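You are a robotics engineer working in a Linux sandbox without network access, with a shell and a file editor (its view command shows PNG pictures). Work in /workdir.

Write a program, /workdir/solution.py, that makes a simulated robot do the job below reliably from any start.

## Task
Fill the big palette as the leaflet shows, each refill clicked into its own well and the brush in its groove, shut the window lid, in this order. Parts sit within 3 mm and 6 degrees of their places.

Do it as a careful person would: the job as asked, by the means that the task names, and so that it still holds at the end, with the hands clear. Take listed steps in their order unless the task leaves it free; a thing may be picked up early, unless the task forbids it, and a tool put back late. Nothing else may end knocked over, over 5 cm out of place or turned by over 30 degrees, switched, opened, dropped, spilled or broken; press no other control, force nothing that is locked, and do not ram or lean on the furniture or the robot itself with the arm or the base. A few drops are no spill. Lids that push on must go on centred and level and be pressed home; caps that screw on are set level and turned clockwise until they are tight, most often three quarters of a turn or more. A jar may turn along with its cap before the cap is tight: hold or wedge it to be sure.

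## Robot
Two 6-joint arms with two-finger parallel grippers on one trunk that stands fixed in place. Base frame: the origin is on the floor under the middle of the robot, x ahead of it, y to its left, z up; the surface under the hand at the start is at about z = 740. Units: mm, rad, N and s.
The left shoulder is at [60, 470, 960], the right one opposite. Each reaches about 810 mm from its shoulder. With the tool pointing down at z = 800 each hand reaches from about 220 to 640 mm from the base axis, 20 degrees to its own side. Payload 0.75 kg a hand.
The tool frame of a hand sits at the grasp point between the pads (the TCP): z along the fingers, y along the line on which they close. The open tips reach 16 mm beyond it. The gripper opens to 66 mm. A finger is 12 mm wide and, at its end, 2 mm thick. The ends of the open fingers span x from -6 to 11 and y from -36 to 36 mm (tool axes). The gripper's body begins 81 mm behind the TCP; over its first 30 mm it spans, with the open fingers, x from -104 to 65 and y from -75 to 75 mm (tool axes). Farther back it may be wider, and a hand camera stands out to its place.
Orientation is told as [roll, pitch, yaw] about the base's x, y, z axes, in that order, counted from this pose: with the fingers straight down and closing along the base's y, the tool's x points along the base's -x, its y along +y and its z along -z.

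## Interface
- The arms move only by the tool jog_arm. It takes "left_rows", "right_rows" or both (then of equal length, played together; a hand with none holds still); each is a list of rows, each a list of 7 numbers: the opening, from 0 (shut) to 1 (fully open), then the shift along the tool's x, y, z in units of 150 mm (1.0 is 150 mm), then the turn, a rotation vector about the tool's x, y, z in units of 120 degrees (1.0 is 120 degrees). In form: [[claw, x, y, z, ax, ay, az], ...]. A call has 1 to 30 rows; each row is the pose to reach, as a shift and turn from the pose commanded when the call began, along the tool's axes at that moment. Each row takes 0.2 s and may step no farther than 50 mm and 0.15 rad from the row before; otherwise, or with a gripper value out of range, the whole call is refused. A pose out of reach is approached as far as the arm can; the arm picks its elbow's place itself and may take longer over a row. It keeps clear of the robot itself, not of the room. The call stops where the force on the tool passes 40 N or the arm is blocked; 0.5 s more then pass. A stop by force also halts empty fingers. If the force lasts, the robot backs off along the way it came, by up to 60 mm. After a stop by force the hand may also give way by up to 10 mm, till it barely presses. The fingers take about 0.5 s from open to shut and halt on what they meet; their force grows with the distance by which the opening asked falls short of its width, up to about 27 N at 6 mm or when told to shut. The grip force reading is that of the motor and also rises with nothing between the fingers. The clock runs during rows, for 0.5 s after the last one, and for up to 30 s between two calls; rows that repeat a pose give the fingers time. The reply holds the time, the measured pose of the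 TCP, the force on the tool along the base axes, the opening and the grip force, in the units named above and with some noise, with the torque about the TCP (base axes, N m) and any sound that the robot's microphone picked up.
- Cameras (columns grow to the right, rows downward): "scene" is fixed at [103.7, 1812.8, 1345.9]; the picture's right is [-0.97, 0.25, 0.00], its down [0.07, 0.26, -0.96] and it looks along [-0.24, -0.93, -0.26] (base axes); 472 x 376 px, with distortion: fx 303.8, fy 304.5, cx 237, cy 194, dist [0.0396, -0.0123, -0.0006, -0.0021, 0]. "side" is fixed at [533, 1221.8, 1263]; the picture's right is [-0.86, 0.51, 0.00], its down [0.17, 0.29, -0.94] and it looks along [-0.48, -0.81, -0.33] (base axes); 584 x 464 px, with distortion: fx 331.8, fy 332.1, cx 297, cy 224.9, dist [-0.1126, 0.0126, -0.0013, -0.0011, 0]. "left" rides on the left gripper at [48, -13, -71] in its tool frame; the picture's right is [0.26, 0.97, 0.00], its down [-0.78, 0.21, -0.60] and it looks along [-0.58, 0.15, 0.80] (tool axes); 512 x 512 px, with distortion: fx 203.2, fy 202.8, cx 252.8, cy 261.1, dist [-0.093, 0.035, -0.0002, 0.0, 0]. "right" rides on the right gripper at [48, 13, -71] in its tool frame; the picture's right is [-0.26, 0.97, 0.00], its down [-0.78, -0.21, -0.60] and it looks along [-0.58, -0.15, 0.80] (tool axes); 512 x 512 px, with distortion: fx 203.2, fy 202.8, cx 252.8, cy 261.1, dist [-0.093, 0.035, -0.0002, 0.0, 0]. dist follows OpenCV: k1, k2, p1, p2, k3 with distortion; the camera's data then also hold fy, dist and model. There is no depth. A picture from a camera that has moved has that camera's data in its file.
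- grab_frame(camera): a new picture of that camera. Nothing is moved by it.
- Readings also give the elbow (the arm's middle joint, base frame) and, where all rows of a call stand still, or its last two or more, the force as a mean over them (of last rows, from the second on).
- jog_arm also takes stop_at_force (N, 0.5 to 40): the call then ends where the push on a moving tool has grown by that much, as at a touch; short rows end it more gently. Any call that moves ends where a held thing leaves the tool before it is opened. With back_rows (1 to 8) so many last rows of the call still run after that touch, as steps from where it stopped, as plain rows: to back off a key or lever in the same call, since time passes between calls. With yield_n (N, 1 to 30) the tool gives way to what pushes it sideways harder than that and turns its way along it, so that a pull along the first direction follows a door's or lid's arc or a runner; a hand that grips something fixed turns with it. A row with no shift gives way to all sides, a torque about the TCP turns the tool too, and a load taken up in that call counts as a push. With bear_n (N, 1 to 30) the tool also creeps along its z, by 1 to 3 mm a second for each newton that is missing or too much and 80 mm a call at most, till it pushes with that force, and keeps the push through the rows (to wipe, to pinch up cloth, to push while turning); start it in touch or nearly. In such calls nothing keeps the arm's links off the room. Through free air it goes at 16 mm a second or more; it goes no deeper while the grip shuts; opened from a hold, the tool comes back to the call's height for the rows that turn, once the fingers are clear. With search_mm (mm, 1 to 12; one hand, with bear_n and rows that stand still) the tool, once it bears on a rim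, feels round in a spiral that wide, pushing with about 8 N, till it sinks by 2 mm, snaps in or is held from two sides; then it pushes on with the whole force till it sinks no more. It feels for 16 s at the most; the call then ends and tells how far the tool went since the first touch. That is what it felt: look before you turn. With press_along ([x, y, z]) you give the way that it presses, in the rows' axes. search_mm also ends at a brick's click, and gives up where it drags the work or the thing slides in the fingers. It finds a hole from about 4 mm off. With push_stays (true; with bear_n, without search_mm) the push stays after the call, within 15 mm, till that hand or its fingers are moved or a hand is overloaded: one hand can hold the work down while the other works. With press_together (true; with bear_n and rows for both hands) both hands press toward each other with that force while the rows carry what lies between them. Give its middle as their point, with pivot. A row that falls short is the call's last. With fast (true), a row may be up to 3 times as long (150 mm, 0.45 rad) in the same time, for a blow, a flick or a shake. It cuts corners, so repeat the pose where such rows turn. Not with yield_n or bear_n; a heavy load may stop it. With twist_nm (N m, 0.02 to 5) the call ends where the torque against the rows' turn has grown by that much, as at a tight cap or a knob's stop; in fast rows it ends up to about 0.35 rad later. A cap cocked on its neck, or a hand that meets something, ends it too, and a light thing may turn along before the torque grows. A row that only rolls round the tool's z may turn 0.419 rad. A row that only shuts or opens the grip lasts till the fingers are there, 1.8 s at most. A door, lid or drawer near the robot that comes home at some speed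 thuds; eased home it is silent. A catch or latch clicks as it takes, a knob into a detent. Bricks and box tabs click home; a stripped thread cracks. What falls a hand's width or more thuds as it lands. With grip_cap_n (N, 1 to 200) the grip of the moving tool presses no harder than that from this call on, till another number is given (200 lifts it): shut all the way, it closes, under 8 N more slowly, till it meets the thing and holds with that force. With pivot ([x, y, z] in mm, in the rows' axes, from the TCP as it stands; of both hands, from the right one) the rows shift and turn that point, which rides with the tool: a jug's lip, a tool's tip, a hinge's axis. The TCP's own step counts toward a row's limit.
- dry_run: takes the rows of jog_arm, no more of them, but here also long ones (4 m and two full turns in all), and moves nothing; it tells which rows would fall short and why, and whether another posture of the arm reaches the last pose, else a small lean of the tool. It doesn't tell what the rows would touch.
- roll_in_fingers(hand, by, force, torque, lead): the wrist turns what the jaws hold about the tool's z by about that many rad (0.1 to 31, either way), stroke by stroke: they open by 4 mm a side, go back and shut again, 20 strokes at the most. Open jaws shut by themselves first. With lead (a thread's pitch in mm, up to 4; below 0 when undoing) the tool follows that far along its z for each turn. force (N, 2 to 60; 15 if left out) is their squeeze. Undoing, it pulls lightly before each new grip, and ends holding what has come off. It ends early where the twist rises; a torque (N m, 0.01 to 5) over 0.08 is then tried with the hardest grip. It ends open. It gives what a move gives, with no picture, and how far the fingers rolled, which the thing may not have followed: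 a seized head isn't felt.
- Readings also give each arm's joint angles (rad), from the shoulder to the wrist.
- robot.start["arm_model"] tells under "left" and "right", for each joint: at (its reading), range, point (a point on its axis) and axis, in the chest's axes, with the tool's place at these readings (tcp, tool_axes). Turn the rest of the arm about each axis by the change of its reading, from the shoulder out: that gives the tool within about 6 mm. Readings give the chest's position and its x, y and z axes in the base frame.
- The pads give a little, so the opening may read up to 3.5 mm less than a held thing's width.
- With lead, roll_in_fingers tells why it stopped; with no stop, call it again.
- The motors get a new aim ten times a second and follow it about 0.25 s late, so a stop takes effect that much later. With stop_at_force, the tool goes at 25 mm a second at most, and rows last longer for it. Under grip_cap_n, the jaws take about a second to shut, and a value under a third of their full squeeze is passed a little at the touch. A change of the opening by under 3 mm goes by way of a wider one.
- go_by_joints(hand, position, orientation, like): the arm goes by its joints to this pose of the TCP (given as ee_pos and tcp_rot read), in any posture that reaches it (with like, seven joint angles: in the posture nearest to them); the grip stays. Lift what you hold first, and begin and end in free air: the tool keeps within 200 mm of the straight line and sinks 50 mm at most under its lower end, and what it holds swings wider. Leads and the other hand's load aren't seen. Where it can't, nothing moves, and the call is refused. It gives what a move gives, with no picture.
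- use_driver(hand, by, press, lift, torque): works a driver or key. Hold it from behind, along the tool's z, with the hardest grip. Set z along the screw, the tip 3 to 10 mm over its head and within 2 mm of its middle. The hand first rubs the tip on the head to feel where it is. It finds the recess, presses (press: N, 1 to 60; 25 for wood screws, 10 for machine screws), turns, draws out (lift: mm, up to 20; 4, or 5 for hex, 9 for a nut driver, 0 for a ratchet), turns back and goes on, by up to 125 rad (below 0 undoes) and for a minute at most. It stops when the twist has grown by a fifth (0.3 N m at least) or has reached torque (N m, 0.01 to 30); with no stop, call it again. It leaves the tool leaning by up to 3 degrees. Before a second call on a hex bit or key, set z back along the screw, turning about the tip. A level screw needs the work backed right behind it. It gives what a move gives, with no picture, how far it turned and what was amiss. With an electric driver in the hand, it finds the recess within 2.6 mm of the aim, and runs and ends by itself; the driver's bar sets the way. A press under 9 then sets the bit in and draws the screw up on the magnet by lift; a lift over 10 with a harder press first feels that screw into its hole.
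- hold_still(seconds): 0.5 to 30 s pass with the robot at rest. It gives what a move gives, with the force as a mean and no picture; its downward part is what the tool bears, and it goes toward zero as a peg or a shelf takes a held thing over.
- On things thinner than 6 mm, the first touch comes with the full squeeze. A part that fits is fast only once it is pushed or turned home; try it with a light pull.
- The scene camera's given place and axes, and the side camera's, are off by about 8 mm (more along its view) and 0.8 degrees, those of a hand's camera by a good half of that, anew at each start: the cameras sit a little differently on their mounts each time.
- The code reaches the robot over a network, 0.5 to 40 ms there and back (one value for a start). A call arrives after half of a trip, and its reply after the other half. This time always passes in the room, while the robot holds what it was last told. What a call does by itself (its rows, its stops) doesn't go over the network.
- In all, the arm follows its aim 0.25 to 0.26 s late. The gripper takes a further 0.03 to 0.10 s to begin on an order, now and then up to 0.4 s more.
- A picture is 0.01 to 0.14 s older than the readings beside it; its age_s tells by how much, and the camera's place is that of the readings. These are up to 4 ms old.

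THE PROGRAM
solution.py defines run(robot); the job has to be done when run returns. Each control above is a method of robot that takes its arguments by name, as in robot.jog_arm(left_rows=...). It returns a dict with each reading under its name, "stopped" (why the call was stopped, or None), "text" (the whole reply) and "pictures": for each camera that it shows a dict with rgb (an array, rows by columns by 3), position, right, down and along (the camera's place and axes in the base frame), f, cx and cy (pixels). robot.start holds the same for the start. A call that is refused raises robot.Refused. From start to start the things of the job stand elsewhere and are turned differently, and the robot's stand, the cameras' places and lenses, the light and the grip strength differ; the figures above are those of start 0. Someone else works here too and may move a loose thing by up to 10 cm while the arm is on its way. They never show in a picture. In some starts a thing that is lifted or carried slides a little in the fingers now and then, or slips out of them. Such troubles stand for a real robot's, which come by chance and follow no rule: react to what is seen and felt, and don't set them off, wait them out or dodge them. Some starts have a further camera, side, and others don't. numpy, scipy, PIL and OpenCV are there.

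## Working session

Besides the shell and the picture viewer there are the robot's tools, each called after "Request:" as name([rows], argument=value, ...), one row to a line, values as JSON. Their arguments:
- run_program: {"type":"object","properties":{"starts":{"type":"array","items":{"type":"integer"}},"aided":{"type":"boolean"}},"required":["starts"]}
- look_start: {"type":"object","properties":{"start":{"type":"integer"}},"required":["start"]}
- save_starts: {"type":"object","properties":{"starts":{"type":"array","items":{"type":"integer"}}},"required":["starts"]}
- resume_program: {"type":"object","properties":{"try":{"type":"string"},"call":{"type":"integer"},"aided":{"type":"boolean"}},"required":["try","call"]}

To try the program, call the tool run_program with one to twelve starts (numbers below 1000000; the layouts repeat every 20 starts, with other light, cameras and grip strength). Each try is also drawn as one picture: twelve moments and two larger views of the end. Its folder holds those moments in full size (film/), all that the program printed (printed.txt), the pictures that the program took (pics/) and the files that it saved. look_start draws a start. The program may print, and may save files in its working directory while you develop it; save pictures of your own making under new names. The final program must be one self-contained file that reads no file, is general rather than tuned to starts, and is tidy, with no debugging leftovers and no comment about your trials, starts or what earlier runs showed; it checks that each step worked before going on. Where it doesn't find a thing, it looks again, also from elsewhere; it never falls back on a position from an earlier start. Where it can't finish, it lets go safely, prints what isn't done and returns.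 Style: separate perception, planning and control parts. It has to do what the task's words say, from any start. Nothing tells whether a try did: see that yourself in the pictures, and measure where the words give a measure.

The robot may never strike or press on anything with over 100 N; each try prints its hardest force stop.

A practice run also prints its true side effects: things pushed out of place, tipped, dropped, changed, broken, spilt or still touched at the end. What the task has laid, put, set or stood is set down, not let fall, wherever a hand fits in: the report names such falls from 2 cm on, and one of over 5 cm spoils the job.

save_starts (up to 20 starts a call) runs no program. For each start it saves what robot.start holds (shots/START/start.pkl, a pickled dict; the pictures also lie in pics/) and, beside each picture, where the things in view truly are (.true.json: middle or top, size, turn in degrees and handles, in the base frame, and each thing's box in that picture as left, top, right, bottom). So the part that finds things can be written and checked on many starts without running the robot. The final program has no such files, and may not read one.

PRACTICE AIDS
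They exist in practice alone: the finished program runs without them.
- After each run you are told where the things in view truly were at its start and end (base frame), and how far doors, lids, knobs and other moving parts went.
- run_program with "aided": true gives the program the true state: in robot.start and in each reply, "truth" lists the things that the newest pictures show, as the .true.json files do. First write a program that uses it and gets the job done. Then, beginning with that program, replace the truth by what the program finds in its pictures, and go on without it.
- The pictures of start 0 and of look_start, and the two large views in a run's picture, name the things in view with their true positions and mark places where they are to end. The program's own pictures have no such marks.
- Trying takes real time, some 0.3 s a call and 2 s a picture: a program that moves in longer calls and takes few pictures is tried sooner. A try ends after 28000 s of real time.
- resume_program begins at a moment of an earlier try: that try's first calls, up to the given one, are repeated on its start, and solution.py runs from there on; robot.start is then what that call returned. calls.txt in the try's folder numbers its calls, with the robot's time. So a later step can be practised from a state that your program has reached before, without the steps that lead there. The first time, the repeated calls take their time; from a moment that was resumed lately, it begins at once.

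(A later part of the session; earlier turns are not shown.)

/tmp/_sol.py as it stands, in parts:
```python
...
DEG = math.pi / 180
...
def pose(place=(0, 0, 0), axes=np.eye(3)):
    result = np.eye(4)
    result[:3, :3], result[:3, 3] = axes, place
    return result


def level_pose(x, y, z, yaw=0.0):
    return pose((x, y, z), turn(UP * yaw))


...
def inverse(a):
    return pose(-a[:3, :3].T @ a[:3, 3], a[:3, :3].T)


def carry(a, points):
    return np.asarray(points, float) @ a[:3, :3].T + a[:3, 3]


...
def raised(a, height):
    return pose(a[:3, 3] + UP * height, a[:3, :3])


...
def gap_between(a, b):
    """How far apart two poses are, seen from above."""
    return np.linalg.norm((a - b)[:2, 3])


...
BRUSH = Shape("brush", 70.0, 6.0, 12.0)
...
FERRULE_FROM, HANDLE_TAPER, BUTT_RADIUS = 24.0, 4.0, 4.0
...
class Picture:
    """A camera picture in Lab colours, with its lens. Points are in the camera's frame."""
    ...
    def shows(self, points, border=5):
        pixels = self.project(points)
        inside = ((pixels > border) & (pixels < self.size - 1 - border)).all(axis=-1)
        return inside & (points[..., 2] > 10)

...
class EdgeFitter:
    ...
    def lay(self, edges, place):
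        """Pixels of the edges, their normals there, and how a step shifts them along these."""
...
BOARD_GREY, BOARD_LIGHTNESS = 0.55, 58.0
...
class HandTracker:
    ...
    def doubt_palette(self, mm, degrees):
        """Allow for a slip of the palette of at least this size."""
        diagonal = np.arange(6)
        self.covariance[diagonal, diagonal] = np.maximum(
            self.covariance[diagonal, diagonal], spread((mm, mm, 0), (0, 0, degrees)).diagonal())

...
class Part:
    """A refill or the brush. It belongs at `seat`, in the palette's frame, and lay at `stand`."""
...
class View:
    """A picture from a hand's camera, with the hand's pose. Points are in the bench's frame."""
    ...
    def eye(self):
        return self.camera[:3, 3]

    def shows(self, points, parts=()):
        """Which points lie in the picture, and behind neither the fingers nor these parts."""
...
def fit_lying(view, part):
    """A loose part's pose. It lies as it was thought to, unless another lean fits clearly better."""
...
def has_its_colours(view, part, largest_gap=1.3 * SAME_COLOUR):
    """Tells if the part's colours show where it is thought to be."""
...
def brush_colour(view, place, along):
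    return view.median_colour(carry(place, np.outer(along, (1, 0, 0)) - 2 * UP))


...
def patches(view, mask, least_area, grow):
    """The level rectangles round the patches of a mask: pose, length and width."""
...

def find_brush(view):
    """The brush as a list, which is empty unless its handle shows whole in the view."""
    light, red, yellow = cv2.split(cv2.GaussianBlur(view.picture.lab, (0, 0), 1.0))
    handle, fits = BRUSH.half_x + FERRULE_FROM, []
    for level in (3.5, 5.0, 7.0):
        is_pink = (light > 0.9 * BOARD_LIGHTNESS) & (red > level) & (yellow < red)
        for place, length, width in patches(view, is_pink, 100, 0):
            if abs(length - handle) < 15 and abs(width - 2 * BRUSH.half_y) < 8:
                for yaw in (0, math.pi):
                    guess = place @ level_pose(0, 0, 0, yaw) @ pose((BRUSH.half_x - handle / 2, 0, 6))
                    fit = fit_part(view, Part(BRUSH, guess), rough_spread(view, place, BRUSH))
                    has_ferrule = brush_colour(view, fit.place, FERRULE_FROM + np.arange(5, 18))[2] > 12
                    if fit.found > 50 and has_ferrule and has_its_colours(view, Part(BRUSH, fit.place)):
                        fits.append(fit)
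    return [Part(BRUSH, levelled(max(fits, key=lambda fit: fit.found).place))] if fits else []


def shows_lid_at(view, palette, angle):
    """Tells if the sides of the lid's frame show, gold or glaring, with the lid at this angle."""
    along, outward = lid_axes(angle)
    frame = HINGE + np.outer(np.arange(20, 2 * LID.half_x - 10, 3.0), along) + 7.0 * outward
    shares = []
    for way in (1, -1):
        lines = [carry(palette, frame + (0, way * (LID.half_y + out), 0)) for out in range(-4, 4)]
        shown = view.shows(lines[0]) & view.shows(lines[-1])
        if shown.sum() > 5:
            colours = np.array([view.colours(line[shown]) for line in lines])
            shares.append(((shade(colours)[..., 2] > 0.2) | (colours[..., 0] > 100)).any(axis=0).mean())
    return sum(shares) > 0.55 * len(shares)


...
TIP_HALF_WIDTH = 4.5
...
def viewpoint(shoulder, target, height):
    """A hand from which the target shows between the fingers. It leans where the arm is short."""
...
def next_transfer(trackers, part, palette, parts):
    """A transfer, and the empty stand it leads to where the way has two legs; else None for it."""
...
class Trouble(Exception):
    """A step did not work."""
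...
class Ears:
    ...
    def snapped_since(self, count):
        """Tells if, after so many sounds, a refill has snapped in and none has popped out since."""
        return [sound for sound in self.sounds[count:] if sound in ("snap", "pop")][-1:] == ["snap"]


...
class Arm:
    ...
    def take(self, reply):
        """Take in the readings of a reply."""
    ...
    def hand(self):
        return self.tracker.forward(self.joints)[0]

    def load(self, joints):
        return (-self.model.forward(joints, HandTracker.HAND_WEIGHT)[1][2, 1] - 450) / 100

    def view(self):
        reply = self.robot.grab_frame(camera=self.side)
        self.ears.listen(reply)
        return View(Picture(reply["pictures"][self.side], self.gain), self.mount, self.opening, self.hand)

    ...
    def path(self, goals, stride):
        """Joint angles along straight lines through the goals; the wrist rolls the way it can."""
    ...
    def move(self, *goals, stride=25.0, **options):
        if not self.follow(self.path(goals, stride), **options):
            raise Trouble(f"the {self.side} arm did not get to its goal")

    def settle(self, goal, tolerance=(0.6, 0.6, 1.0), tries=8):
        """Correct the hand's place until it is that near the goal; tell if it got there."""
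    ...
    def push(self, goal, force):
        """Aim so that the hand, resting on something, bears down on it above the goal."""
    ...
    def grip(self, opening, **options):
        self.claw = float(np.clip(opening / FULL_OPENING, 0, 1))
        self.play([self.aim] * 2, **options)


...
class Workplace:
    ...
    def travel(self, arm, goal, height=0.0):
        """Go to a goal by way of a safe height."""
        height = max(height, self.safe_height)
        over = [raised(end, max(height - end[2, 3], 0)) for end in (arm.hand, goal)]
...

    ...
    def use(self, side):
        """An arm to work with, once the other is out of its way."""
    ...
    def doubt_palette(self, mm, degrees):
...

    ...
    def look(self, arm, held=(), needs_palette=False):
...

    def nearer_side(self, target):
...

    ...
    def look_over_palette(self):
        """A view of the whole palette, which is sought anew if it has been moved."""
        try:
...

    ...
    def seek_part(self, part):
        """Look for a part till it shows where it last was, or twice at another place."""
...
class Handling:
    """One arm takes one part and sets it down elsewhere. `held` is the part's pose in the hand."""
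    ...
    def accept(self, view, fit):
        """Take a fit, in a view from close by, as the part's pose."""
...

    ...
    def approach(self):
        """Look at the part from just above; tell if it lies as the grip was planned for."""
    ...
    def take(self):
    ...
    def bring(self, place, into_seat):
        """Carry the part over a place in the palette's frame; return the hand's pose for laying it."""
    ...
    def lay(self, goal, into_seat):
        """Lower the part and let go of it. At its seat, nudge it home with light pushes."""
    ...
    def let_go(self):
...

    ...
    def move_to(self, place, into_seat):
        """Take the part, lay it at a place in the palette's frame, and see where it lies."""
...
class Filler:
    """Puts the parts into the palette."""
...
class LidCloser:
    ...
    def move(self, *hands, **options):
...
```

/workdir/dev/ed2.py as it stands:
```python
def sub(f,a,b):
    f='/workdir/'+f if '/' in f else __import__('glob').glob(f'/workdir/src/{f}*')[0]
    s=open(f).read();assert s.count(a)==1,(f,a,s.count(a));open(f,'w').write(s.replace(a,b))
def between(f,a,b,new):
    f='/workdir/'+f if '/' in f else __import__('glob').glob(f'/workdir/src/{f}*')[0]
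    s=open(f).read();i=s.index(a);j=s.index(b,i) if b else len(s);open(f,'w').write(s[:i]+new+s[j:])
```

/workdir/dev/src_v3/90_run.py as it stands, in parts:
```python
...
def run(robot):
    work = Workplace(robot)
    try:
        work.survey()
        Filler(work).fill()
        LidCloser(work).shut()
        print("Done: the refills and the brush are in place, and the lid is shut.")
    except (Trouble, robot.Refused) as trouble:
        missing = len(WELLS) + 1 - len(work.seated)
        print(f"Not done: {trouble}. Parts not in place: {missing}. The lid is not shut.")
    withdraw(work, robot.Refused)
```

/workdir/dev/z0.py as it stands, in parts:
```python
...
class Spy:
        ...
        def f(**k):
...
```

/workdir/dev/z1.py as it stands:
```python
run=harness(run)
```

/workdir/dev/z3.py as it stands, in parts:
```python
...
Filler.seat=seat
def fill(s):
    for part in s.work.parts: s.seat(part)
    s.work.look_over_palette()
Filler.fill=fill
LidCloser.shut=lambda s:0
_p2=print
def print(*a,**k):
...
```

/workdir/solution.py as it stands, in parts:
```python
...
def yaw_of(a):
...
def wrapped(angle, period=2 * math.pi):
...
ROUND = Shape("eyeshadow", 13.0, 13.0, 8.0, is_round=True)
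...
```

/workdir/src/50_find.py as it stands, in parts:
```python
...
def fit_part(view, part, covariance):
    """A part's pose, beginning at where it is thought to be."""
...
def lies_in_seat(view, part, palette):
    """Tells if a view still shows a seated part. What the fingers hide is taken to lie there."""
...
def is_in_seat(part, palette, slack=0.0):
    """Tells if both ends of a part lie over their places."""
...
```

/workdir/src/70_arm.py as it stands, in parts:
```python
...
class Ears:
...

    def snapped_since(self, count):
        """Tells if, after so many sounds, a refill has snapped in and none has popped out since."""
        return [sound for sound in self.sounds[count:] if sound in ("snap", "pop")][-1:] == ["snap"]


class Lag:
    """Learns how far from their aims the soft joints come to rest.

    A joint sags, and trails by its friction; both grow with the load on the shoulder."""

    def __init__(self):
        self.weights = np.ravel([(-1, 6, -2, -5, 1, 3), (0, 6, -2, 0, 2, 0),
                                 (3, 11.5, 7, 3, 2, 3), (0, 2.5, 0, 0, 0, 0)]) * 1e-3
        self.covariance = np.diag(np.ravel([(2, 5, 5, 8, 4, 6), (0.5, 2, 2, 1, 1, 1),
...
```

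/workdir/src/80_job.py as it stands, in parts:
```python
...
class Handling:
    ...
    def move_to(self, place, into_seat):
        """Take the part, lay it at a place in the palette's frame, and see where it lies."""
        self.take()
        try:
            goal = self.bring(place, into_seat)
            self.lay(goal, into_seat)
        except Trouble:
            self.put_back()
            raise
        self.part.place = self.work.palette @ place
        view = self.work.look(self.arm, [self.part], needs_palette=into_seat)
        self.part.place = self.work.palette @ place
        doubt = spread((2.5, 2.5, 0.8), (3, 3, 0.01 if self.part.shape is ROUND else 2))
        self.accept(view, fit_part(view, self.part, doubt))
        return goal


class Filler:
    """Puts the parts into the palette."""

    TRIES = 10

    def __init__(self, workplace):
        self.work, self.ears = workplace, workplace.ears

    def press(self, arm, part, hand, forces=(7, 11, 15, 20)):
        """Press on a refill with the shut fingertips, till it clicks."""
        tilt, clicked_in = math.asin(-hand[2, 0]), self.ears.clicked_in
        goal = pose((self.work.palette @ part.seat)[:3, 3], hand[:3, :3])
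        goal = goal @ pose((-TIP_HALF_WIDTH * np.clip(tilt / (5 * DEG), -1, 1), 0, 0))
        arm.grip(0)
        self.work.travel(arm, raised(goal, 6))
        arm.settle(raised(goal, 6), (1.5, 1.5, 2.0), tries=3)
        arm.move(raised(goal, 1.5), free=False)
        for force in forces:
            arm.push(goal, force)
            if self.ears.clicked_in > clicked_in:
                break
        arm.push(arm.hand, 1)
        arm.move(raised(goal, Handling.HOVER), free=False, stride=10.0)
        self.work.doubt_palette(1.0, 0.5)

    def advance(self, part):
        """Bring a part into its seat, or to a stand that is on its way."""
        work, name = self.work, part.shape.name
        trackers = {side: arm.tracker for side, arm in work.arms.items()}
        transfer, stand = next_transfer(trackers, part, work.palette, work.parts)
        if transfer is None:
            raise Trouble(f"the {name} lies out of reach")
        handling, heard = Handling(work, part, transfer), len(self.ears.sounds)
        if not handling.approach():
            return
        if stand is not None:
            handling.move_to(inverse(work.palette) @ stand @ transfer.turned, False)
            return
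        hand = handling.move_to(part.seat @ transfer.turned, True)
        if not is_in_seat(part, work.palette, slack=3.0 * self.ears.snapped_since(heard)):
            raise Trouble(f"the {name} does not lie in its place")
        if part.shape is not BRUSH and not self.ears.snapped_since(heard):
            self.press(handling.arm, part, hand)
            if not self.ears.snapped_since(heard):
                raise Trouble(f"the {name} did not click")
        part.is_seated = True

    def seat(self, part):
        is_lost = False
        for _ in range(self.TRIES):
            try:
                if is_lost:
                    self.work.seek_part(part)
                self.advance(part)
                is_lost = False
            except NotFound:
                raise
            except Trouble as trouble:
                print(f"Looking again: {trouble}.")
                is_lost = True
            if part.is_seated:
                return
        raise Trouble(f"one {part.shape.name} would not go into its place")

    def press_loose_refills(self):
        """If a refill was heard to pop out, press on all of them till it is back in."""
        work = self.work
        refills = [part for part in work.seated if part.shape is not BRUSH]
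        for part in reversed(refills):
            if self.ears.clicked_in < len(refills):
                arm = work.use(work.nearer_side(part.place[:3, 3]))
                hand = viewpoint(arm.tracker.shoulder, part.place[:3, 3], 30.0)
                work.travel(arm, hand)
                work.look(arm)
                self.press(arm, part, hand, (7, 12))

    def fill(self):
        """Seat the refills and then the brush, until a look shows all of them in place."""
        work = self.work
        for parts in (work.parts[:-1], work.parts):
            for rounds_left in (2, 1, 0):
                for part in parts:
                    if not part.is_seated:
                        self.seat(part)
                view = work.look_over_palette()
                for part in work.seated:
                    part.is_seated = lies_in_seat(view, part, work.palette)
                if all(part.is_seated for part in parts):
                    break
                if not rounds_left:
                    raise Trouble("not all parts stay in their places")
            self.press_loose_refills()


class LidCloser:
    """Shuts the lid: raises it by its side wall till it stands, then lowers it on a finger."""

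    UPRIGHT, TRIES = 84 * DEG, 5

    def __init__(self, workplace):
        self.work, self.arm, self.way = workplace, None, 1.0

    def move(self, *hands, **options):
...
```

View /workdir/v/a.png

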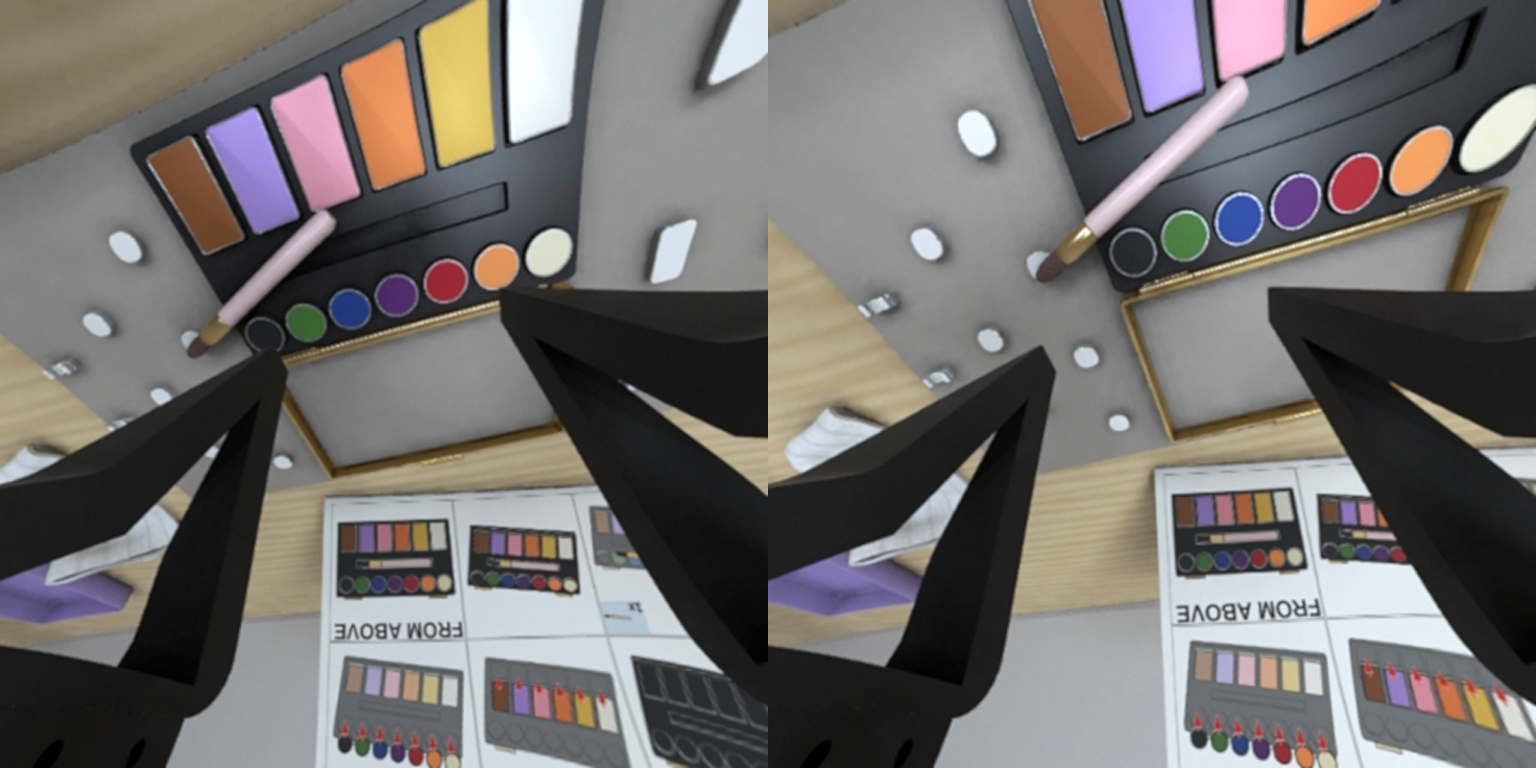

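```bash
cd /workdir/dev; for f in ../runs/02[0-5]_*/dbg.txt; do echo -n "$(( $(grep heard $f | grep -o snap | wc -l) - $(grep heard $f| grep -o pop | wc -l) )) "; done; echo; cat ../runs/02[0-5]_*/dbg.txt | grep heard | awk '{$1="";$2="";$NF="";print}' | sort | uniq -c; cat > f5.py <<'E'
from lib import *
import _sol
def cases():
    for d in sorted(glob.glob('/workdir/runs/02[235]_*')):
        run=d.split('/')[-1]
        for i,l in enumerate(l for l in pickle.load(open(d+'/log.pkl','rb')) if l[0]=='view'):
            if l[1]=='look_over' and 'brush' in l[9] and (l[10] is None or (l[10]=='brush' and run[:3]!='022')):
                T=l[9];P=level_pose(*T['pal']['centre'],(T['pal']['yaw']+90)*DEG)@pose((-2,0,2))
                b=l[8]@inverse(P)@level_pose(*np.add(T['brush']['centre'],(0,0,6)),T['brush']['yaw']*DEG)
                v=View(Picture(l[3],l[4]),l[5],l[6],l[7])
                if v.shows(carry(b,[(x,0,0) for x in range(-70,50,5)])).all() and gap_between(b,v.camera)<1.3*v.eye[2]: yield run,i,l[3:8],b,l[10]
if __name__=='__main__':
    import os
    if not os.path.exists('/tmp/bc.pkl'): pickle.dump(list(cases()),open('/tmp/bc.pkl','wb'))
    n=0;C=pickle.load(open('/tmp/bc.pkl','rb'));miss=[]
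    for run,i,l,b,cur in C:
        v=View(Picture(l[0],l[1]),*l[2:]);f=find_brush(v)
        if not f: miss.append(f'{run[1:3]}_{run[9:]}:{i}')
        elif gap_between(f[0].place,b)>5: print(run,i,(f[0].place-b)[:3,3])
    print(len(C),miss)
E
python f5.py
```

```text
13 3 13 13 13 13 13 13 0 13 13 13 13 13 1 13 13 13 13 12 13 7 13 12 13 13 13 12 12 13 13 
     13   heard click 
     25   heard pop 
    383   heard snap 
023_start47 81 [ 1.88 -7.38 -8.69]
023_start57 89 [  4.67  -9.53 -10.22]
77 ['25_60:88', '25_60:89', '25_60:90', '25_60:91', '25_60:95', '25_60:112']
```

```bash
cd /workdir/dev; cat > /tmp/e.py <<'E'
import sys;sys.path.insert(0,'/workdir/dev')
from ed2 import *
between('50','def find_brush(view):','def shows_lid_at','''def find_brush(view):
    """The brush as a list, which is empty unless its pale pink handle shows whole in the view."""
    light, red, yellow = cv2.split(cv2.GaussianBlur(view.picture.lab, (0, 0), 1.0))
    handle, fits = BRUSH.half_x + FERRULE_FROM, []
    for least, most in product((3.5, 5.0, 7.0), (np.inf, 17.0)):
        is_pink = (light > 0.9 * BOARD_LIGHTNESS) & (red > least) & (red < most) & (yellow < red)
        mask = cv2.morphologyEx(is_pink.astype(np.uint8), cv2.MORPH_OPEN, np.ones((3, 3)))
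        for place, length, width in patches(view, mask, 100, 0):
            if abs(length - handle) > 20 or abs(width - 2 * BRUSH.half_y) > 8:
                continue
            for yaw in (0, math.pi):
                guess = Part(BRUSH, place @ level_pose(0, 0, 0, yaw) @ pose((BRUSH.half_x - handle / 2, 0, 6)))
                if brush_colour(view, guess.place, FERRULE_FROM + np.arange(5, 18))[2] > 6:
                    fit = fit_lying(view, guess)
                    has_ferrule = brush_colour(view, fit.place, FERRULE_FROM + np.arange(5, 18))[2] > 12
                    if fit.found > 50 and has_ferrule and has_its_colours(view, Part(BRUSH, fit.place)):
                        fits.append(fit)
    return [Part(BRUSH, max(fits, key=lambda fit: fit.found).place)] if fits else []


''')
E
python /tmp/e.py; time python f5.py; python - <<'E'
from lib import *
C=pickle.load(open('/tmp/bc.pkl','rb'));R=[]
for run,i,l,b,cur in C:
    v=View(Picture(l[0],l[1]),*l[2:]);R.append(brush_colour(v,b,np.arange(-60,15,3)))
print(np.percentile(R,[0,5,50,95,100],axis=0))
R=[]
for d in sorted(glob.glob('/workdir/runs/02[235]_*')):
    l=[l for l in pickle.load(open(d+'/log.pkl','rb')) if l[0]=='view'][-1];R.append(np.r_[l[11][3][2],l[11][4][2]])
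print(np.percentile(R,[0,5,50,95,100],axis=0))
E
```

```text
77 []
[[ 62.76   6.47  -6.59]
 [ 65.39   6.67  -5.53]
 [ 78.65   7.5   -3.74]
 [ 91.95   8.76  -2.05]
 [101.25   9.25  -1.31]]
[[ 60.65  25.45  -5.09  59.39  24.14 -46.04]
 [ 61.67  25.91  -4.97  60.09  24.24 -46.04]
 [ 68.19  28.91  -3.74  67.2   26.85 -41.68]
 [ 74.94  30.82  -3.2   72.85  29.25 -37.77]
 [ 75.34  31.29  -3.15  75.42  29.33 -37.63]]
real	1m12.060s
user	1m7.095s
sys	0m2.250s
```

```bash
cd /workdir/dev; cat > /tmp/e.py <<'E'
import sys;sys.path.insert(0,'/workdir/dev')
from ed2 import *
sub('50','''    for least, most in product((3.5, 5.0, 7.0), (np.inf, 17.0)):
        is_pink = (light > 0.9 * BOARD_LIGHTNESS) & (red > least) & (red < most) & (yellow < red)
''','''    for level in (3.5, 4.5, 5.5):
        is_pink = (light > 0.9 * BOARD_LIGHTNESS) & (red > level) & (red < 17) & (yellow < red)
''')
between('70','    def snapped_since(self, count):','class Lag','\n')
sub('80','''        self.take()
        try:
''','''        clicked_in = self.work.ears.clicked_in
        self.take()
        if self.work.ears.clicked_in > clicked_in:
            self.let_go()
            raise Trouble(f"the {self.part.shape.name} snapped in as it was gripped")
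        try:
''')
sub('80','''        self.accept(view, fit_part(view, self.part, doubt))
        return goal
''','''        self.accept(view, fit_part(view, self.part, doubt))
''')
sub('80','''            goal = self.bring(place, into_seat)
            self.lay(goal, into_seat)
''','''            self.lay(self.bring(place, into_seat), into_seat)
''')
between('80','class Filler:','class LidCloser','''class Filler:
    """Puts the parts into the palette. The sounds tell how many refills are clicked in."""

    TRIES = 10

    def __init__(self, workplace):
        self.work, self.ears = workplace, workplace.ears
        self.heard, self.pressed_in_vain = 0, None

    @property
    def refills(self):
        return [part for part in self.work.seated if part.shape is not BRUSH]

    def press(self, arm, part, forces):
        """Press on a refill with the shut fingertips, till it clicks. The hand keeps its attitude."""
        tilt, clicked_in = math.asin(-arm.hand[2, 0]), self.ears.clicked_in
        goal = pose((self.work.palette @ part.seat)[:3, 3], arm.hand[:3, :3])
        goal = goal @ pose((-TIP_HALF_WIDTH * np.clip(tilt / (5 * DEG), -1, 1), 0, 0))
        arm.grip(0)
        self.work.travel(arm, raised(goal, 6))
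        arm.settle(raised(goal, 6), (1.5, 1.5, 2.0), tries=3)
        arm.move(raised(goal, 1.5), free=False)
        for force in forces:
            arm.push(goal, force)
            if self.ears.clicked_in > clicked_in:
                break
        arm.push(arm.hand, 1)
        arm.move(raised(goal, Handling.HOVER), free=False, stride=10.0)
        self.work.doubt_palette(1.0, 0.5)

    def press_loose_refills(self, due):
        """If a refill was heard to pop out, press on one after the other till so many are in."""
        work = self.work
        for part in reversed(self.refills):
            if self.ears.clicked_in < due and "pop" in self.ears.sounds[self.heard:]:
                arm = work.use(work.nearer_side(part.place[:3, 3]))
                arm.claw = 1.0
                work.travel(arm, viewpoint(arm.tracker.shoulder, part.place[:3, 3], 30.0))
                work.look(arm)
                self.press(arm, part, (7, 12))
        if self.ears.clicked_in < due:
            raise Trouble("a refill does not click in")
        self.heard = len(self.ears.sounds)

    def lies_home(self, part):
        has_clicked = self.ears.clicked_in > len(self.refills)
        return is_in_seat(part, self.work.palette, slack=3.0 * has_clicked)

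    def advance(self, part):
        """Bring a part into its seat, or to a stand that is on its way."""
        work, name = self.work, part.shape.name
        trackers = {side: arm.tracker for side, arm in work.arms.items()}
        transfer, stand = next_transfer(trackers, part, work.palette, work.parts)
        if transfer is None:
            raise Trouble(f"the {name} lies out of reach")
        handling = Handling(work, part, transfer)
        if not handling.approach():
            return
        if part is self.pressed_in_vain or not self.lies_home(part):
            self.pressed_in_vain = None
            if stand is not None:
                handling.move_to(inverse(work.palette) @ stand @ transfer.turned, False)
                return
            handling.move_to(part.seat @ transfer.turned, True)
            if not self.lies_home(part):
                raise Trouble(f"the {name} does not lie in its place")
        if part.shape is not BRUSH and self.ears.clicked_in <= len(self.refills):
            self.pressed_in_vain = part
            self.press(handling.arm, part, (7, 11, 15, 20))
        self.press_loose_refills(len(self.refills) + (part.shape is not BRUSH))
        part.is_seated, self.pressed_in_vain = True, None

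    def seat(self, part):
        is_lost = False
        for _ in range(self.TRIES):
            try:
                if is_lost:
                    self.work.seek_part(part)
                self.advance(part)
                is_lost = False
            except NotFound:
                raise
            except Trouble as trouble:
                print(f"Looking again: {trouble}.")
                is_lost = True
            if part.is_seated:
                return
        raise Trouble(f"one {part.shape.name} would not go into its place")

    def fill(self, parts):
        """Seat these parts in their order, until a look shows all of them in place."""
        work = self.work
        for _ in range(3):
            for part in parts:
                if not part.is_seated:
                    self.seat(part)
            view = work.look_over_palette()
            for part in work.seated:
                part.is_seated = lies_in_seat(view, part, work.palette)
            if all(part.is_seated for part in parts):
                return
        raise Trouble("not all parts stay in their places")


''')
sub('90','''        Filler(work).fill()
''','''        filler = Filler(work)
        filler.fill(work.parts[:-1])
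        filler.fill(work.parts)
''')
E
python /tmp/e.py; python f5.py; sed -n '/def is_in_seat/,/^def is_hollow/p' ../src/50_find.py
```

```text
77 []
def is_in_seat(part, palette, slack=0.0):
    """Tells if both ends of a part lie over their places."""
    miss = inverse(palette @ part.seat) @ part.place
    swing = 0 if part.shape is ROUND else abs(wrapped(yaw_of(miss), math.pi)) * part.shape.half_x
    return max(abs(miss[0, 3]), abs(miss[1, 3]) + swing) < 1.8 + slack


def is_hollow(view, part):
```

```bash
cd /workdir/dev; python - <<'E'
from ed2 import *
sub('50','''    swing = 0 if part.shape is ROUND else abs(wrapped(yaw_of(miss), math.pi)) * part.shape.half_x
''','''    symmetry = 2 * math.pi if part.shape is BRUSH else math.pi
    swing = 0 if part.shape is ROUND else abs(wrapped(yaw_of(miss), symmetry)) * part.shape.half_x
''')
sub('dev/z3.py','''def fill(s):
    for part in s.work.parts: s.seat(part)
    s.work.look_over_palette()
Filler.fill=fill
''','')
E
cd ..; cat src/*.py dev/z0.py dev/z1.py > solution.py; python -c "import solution"
```

```text
(no output)
```

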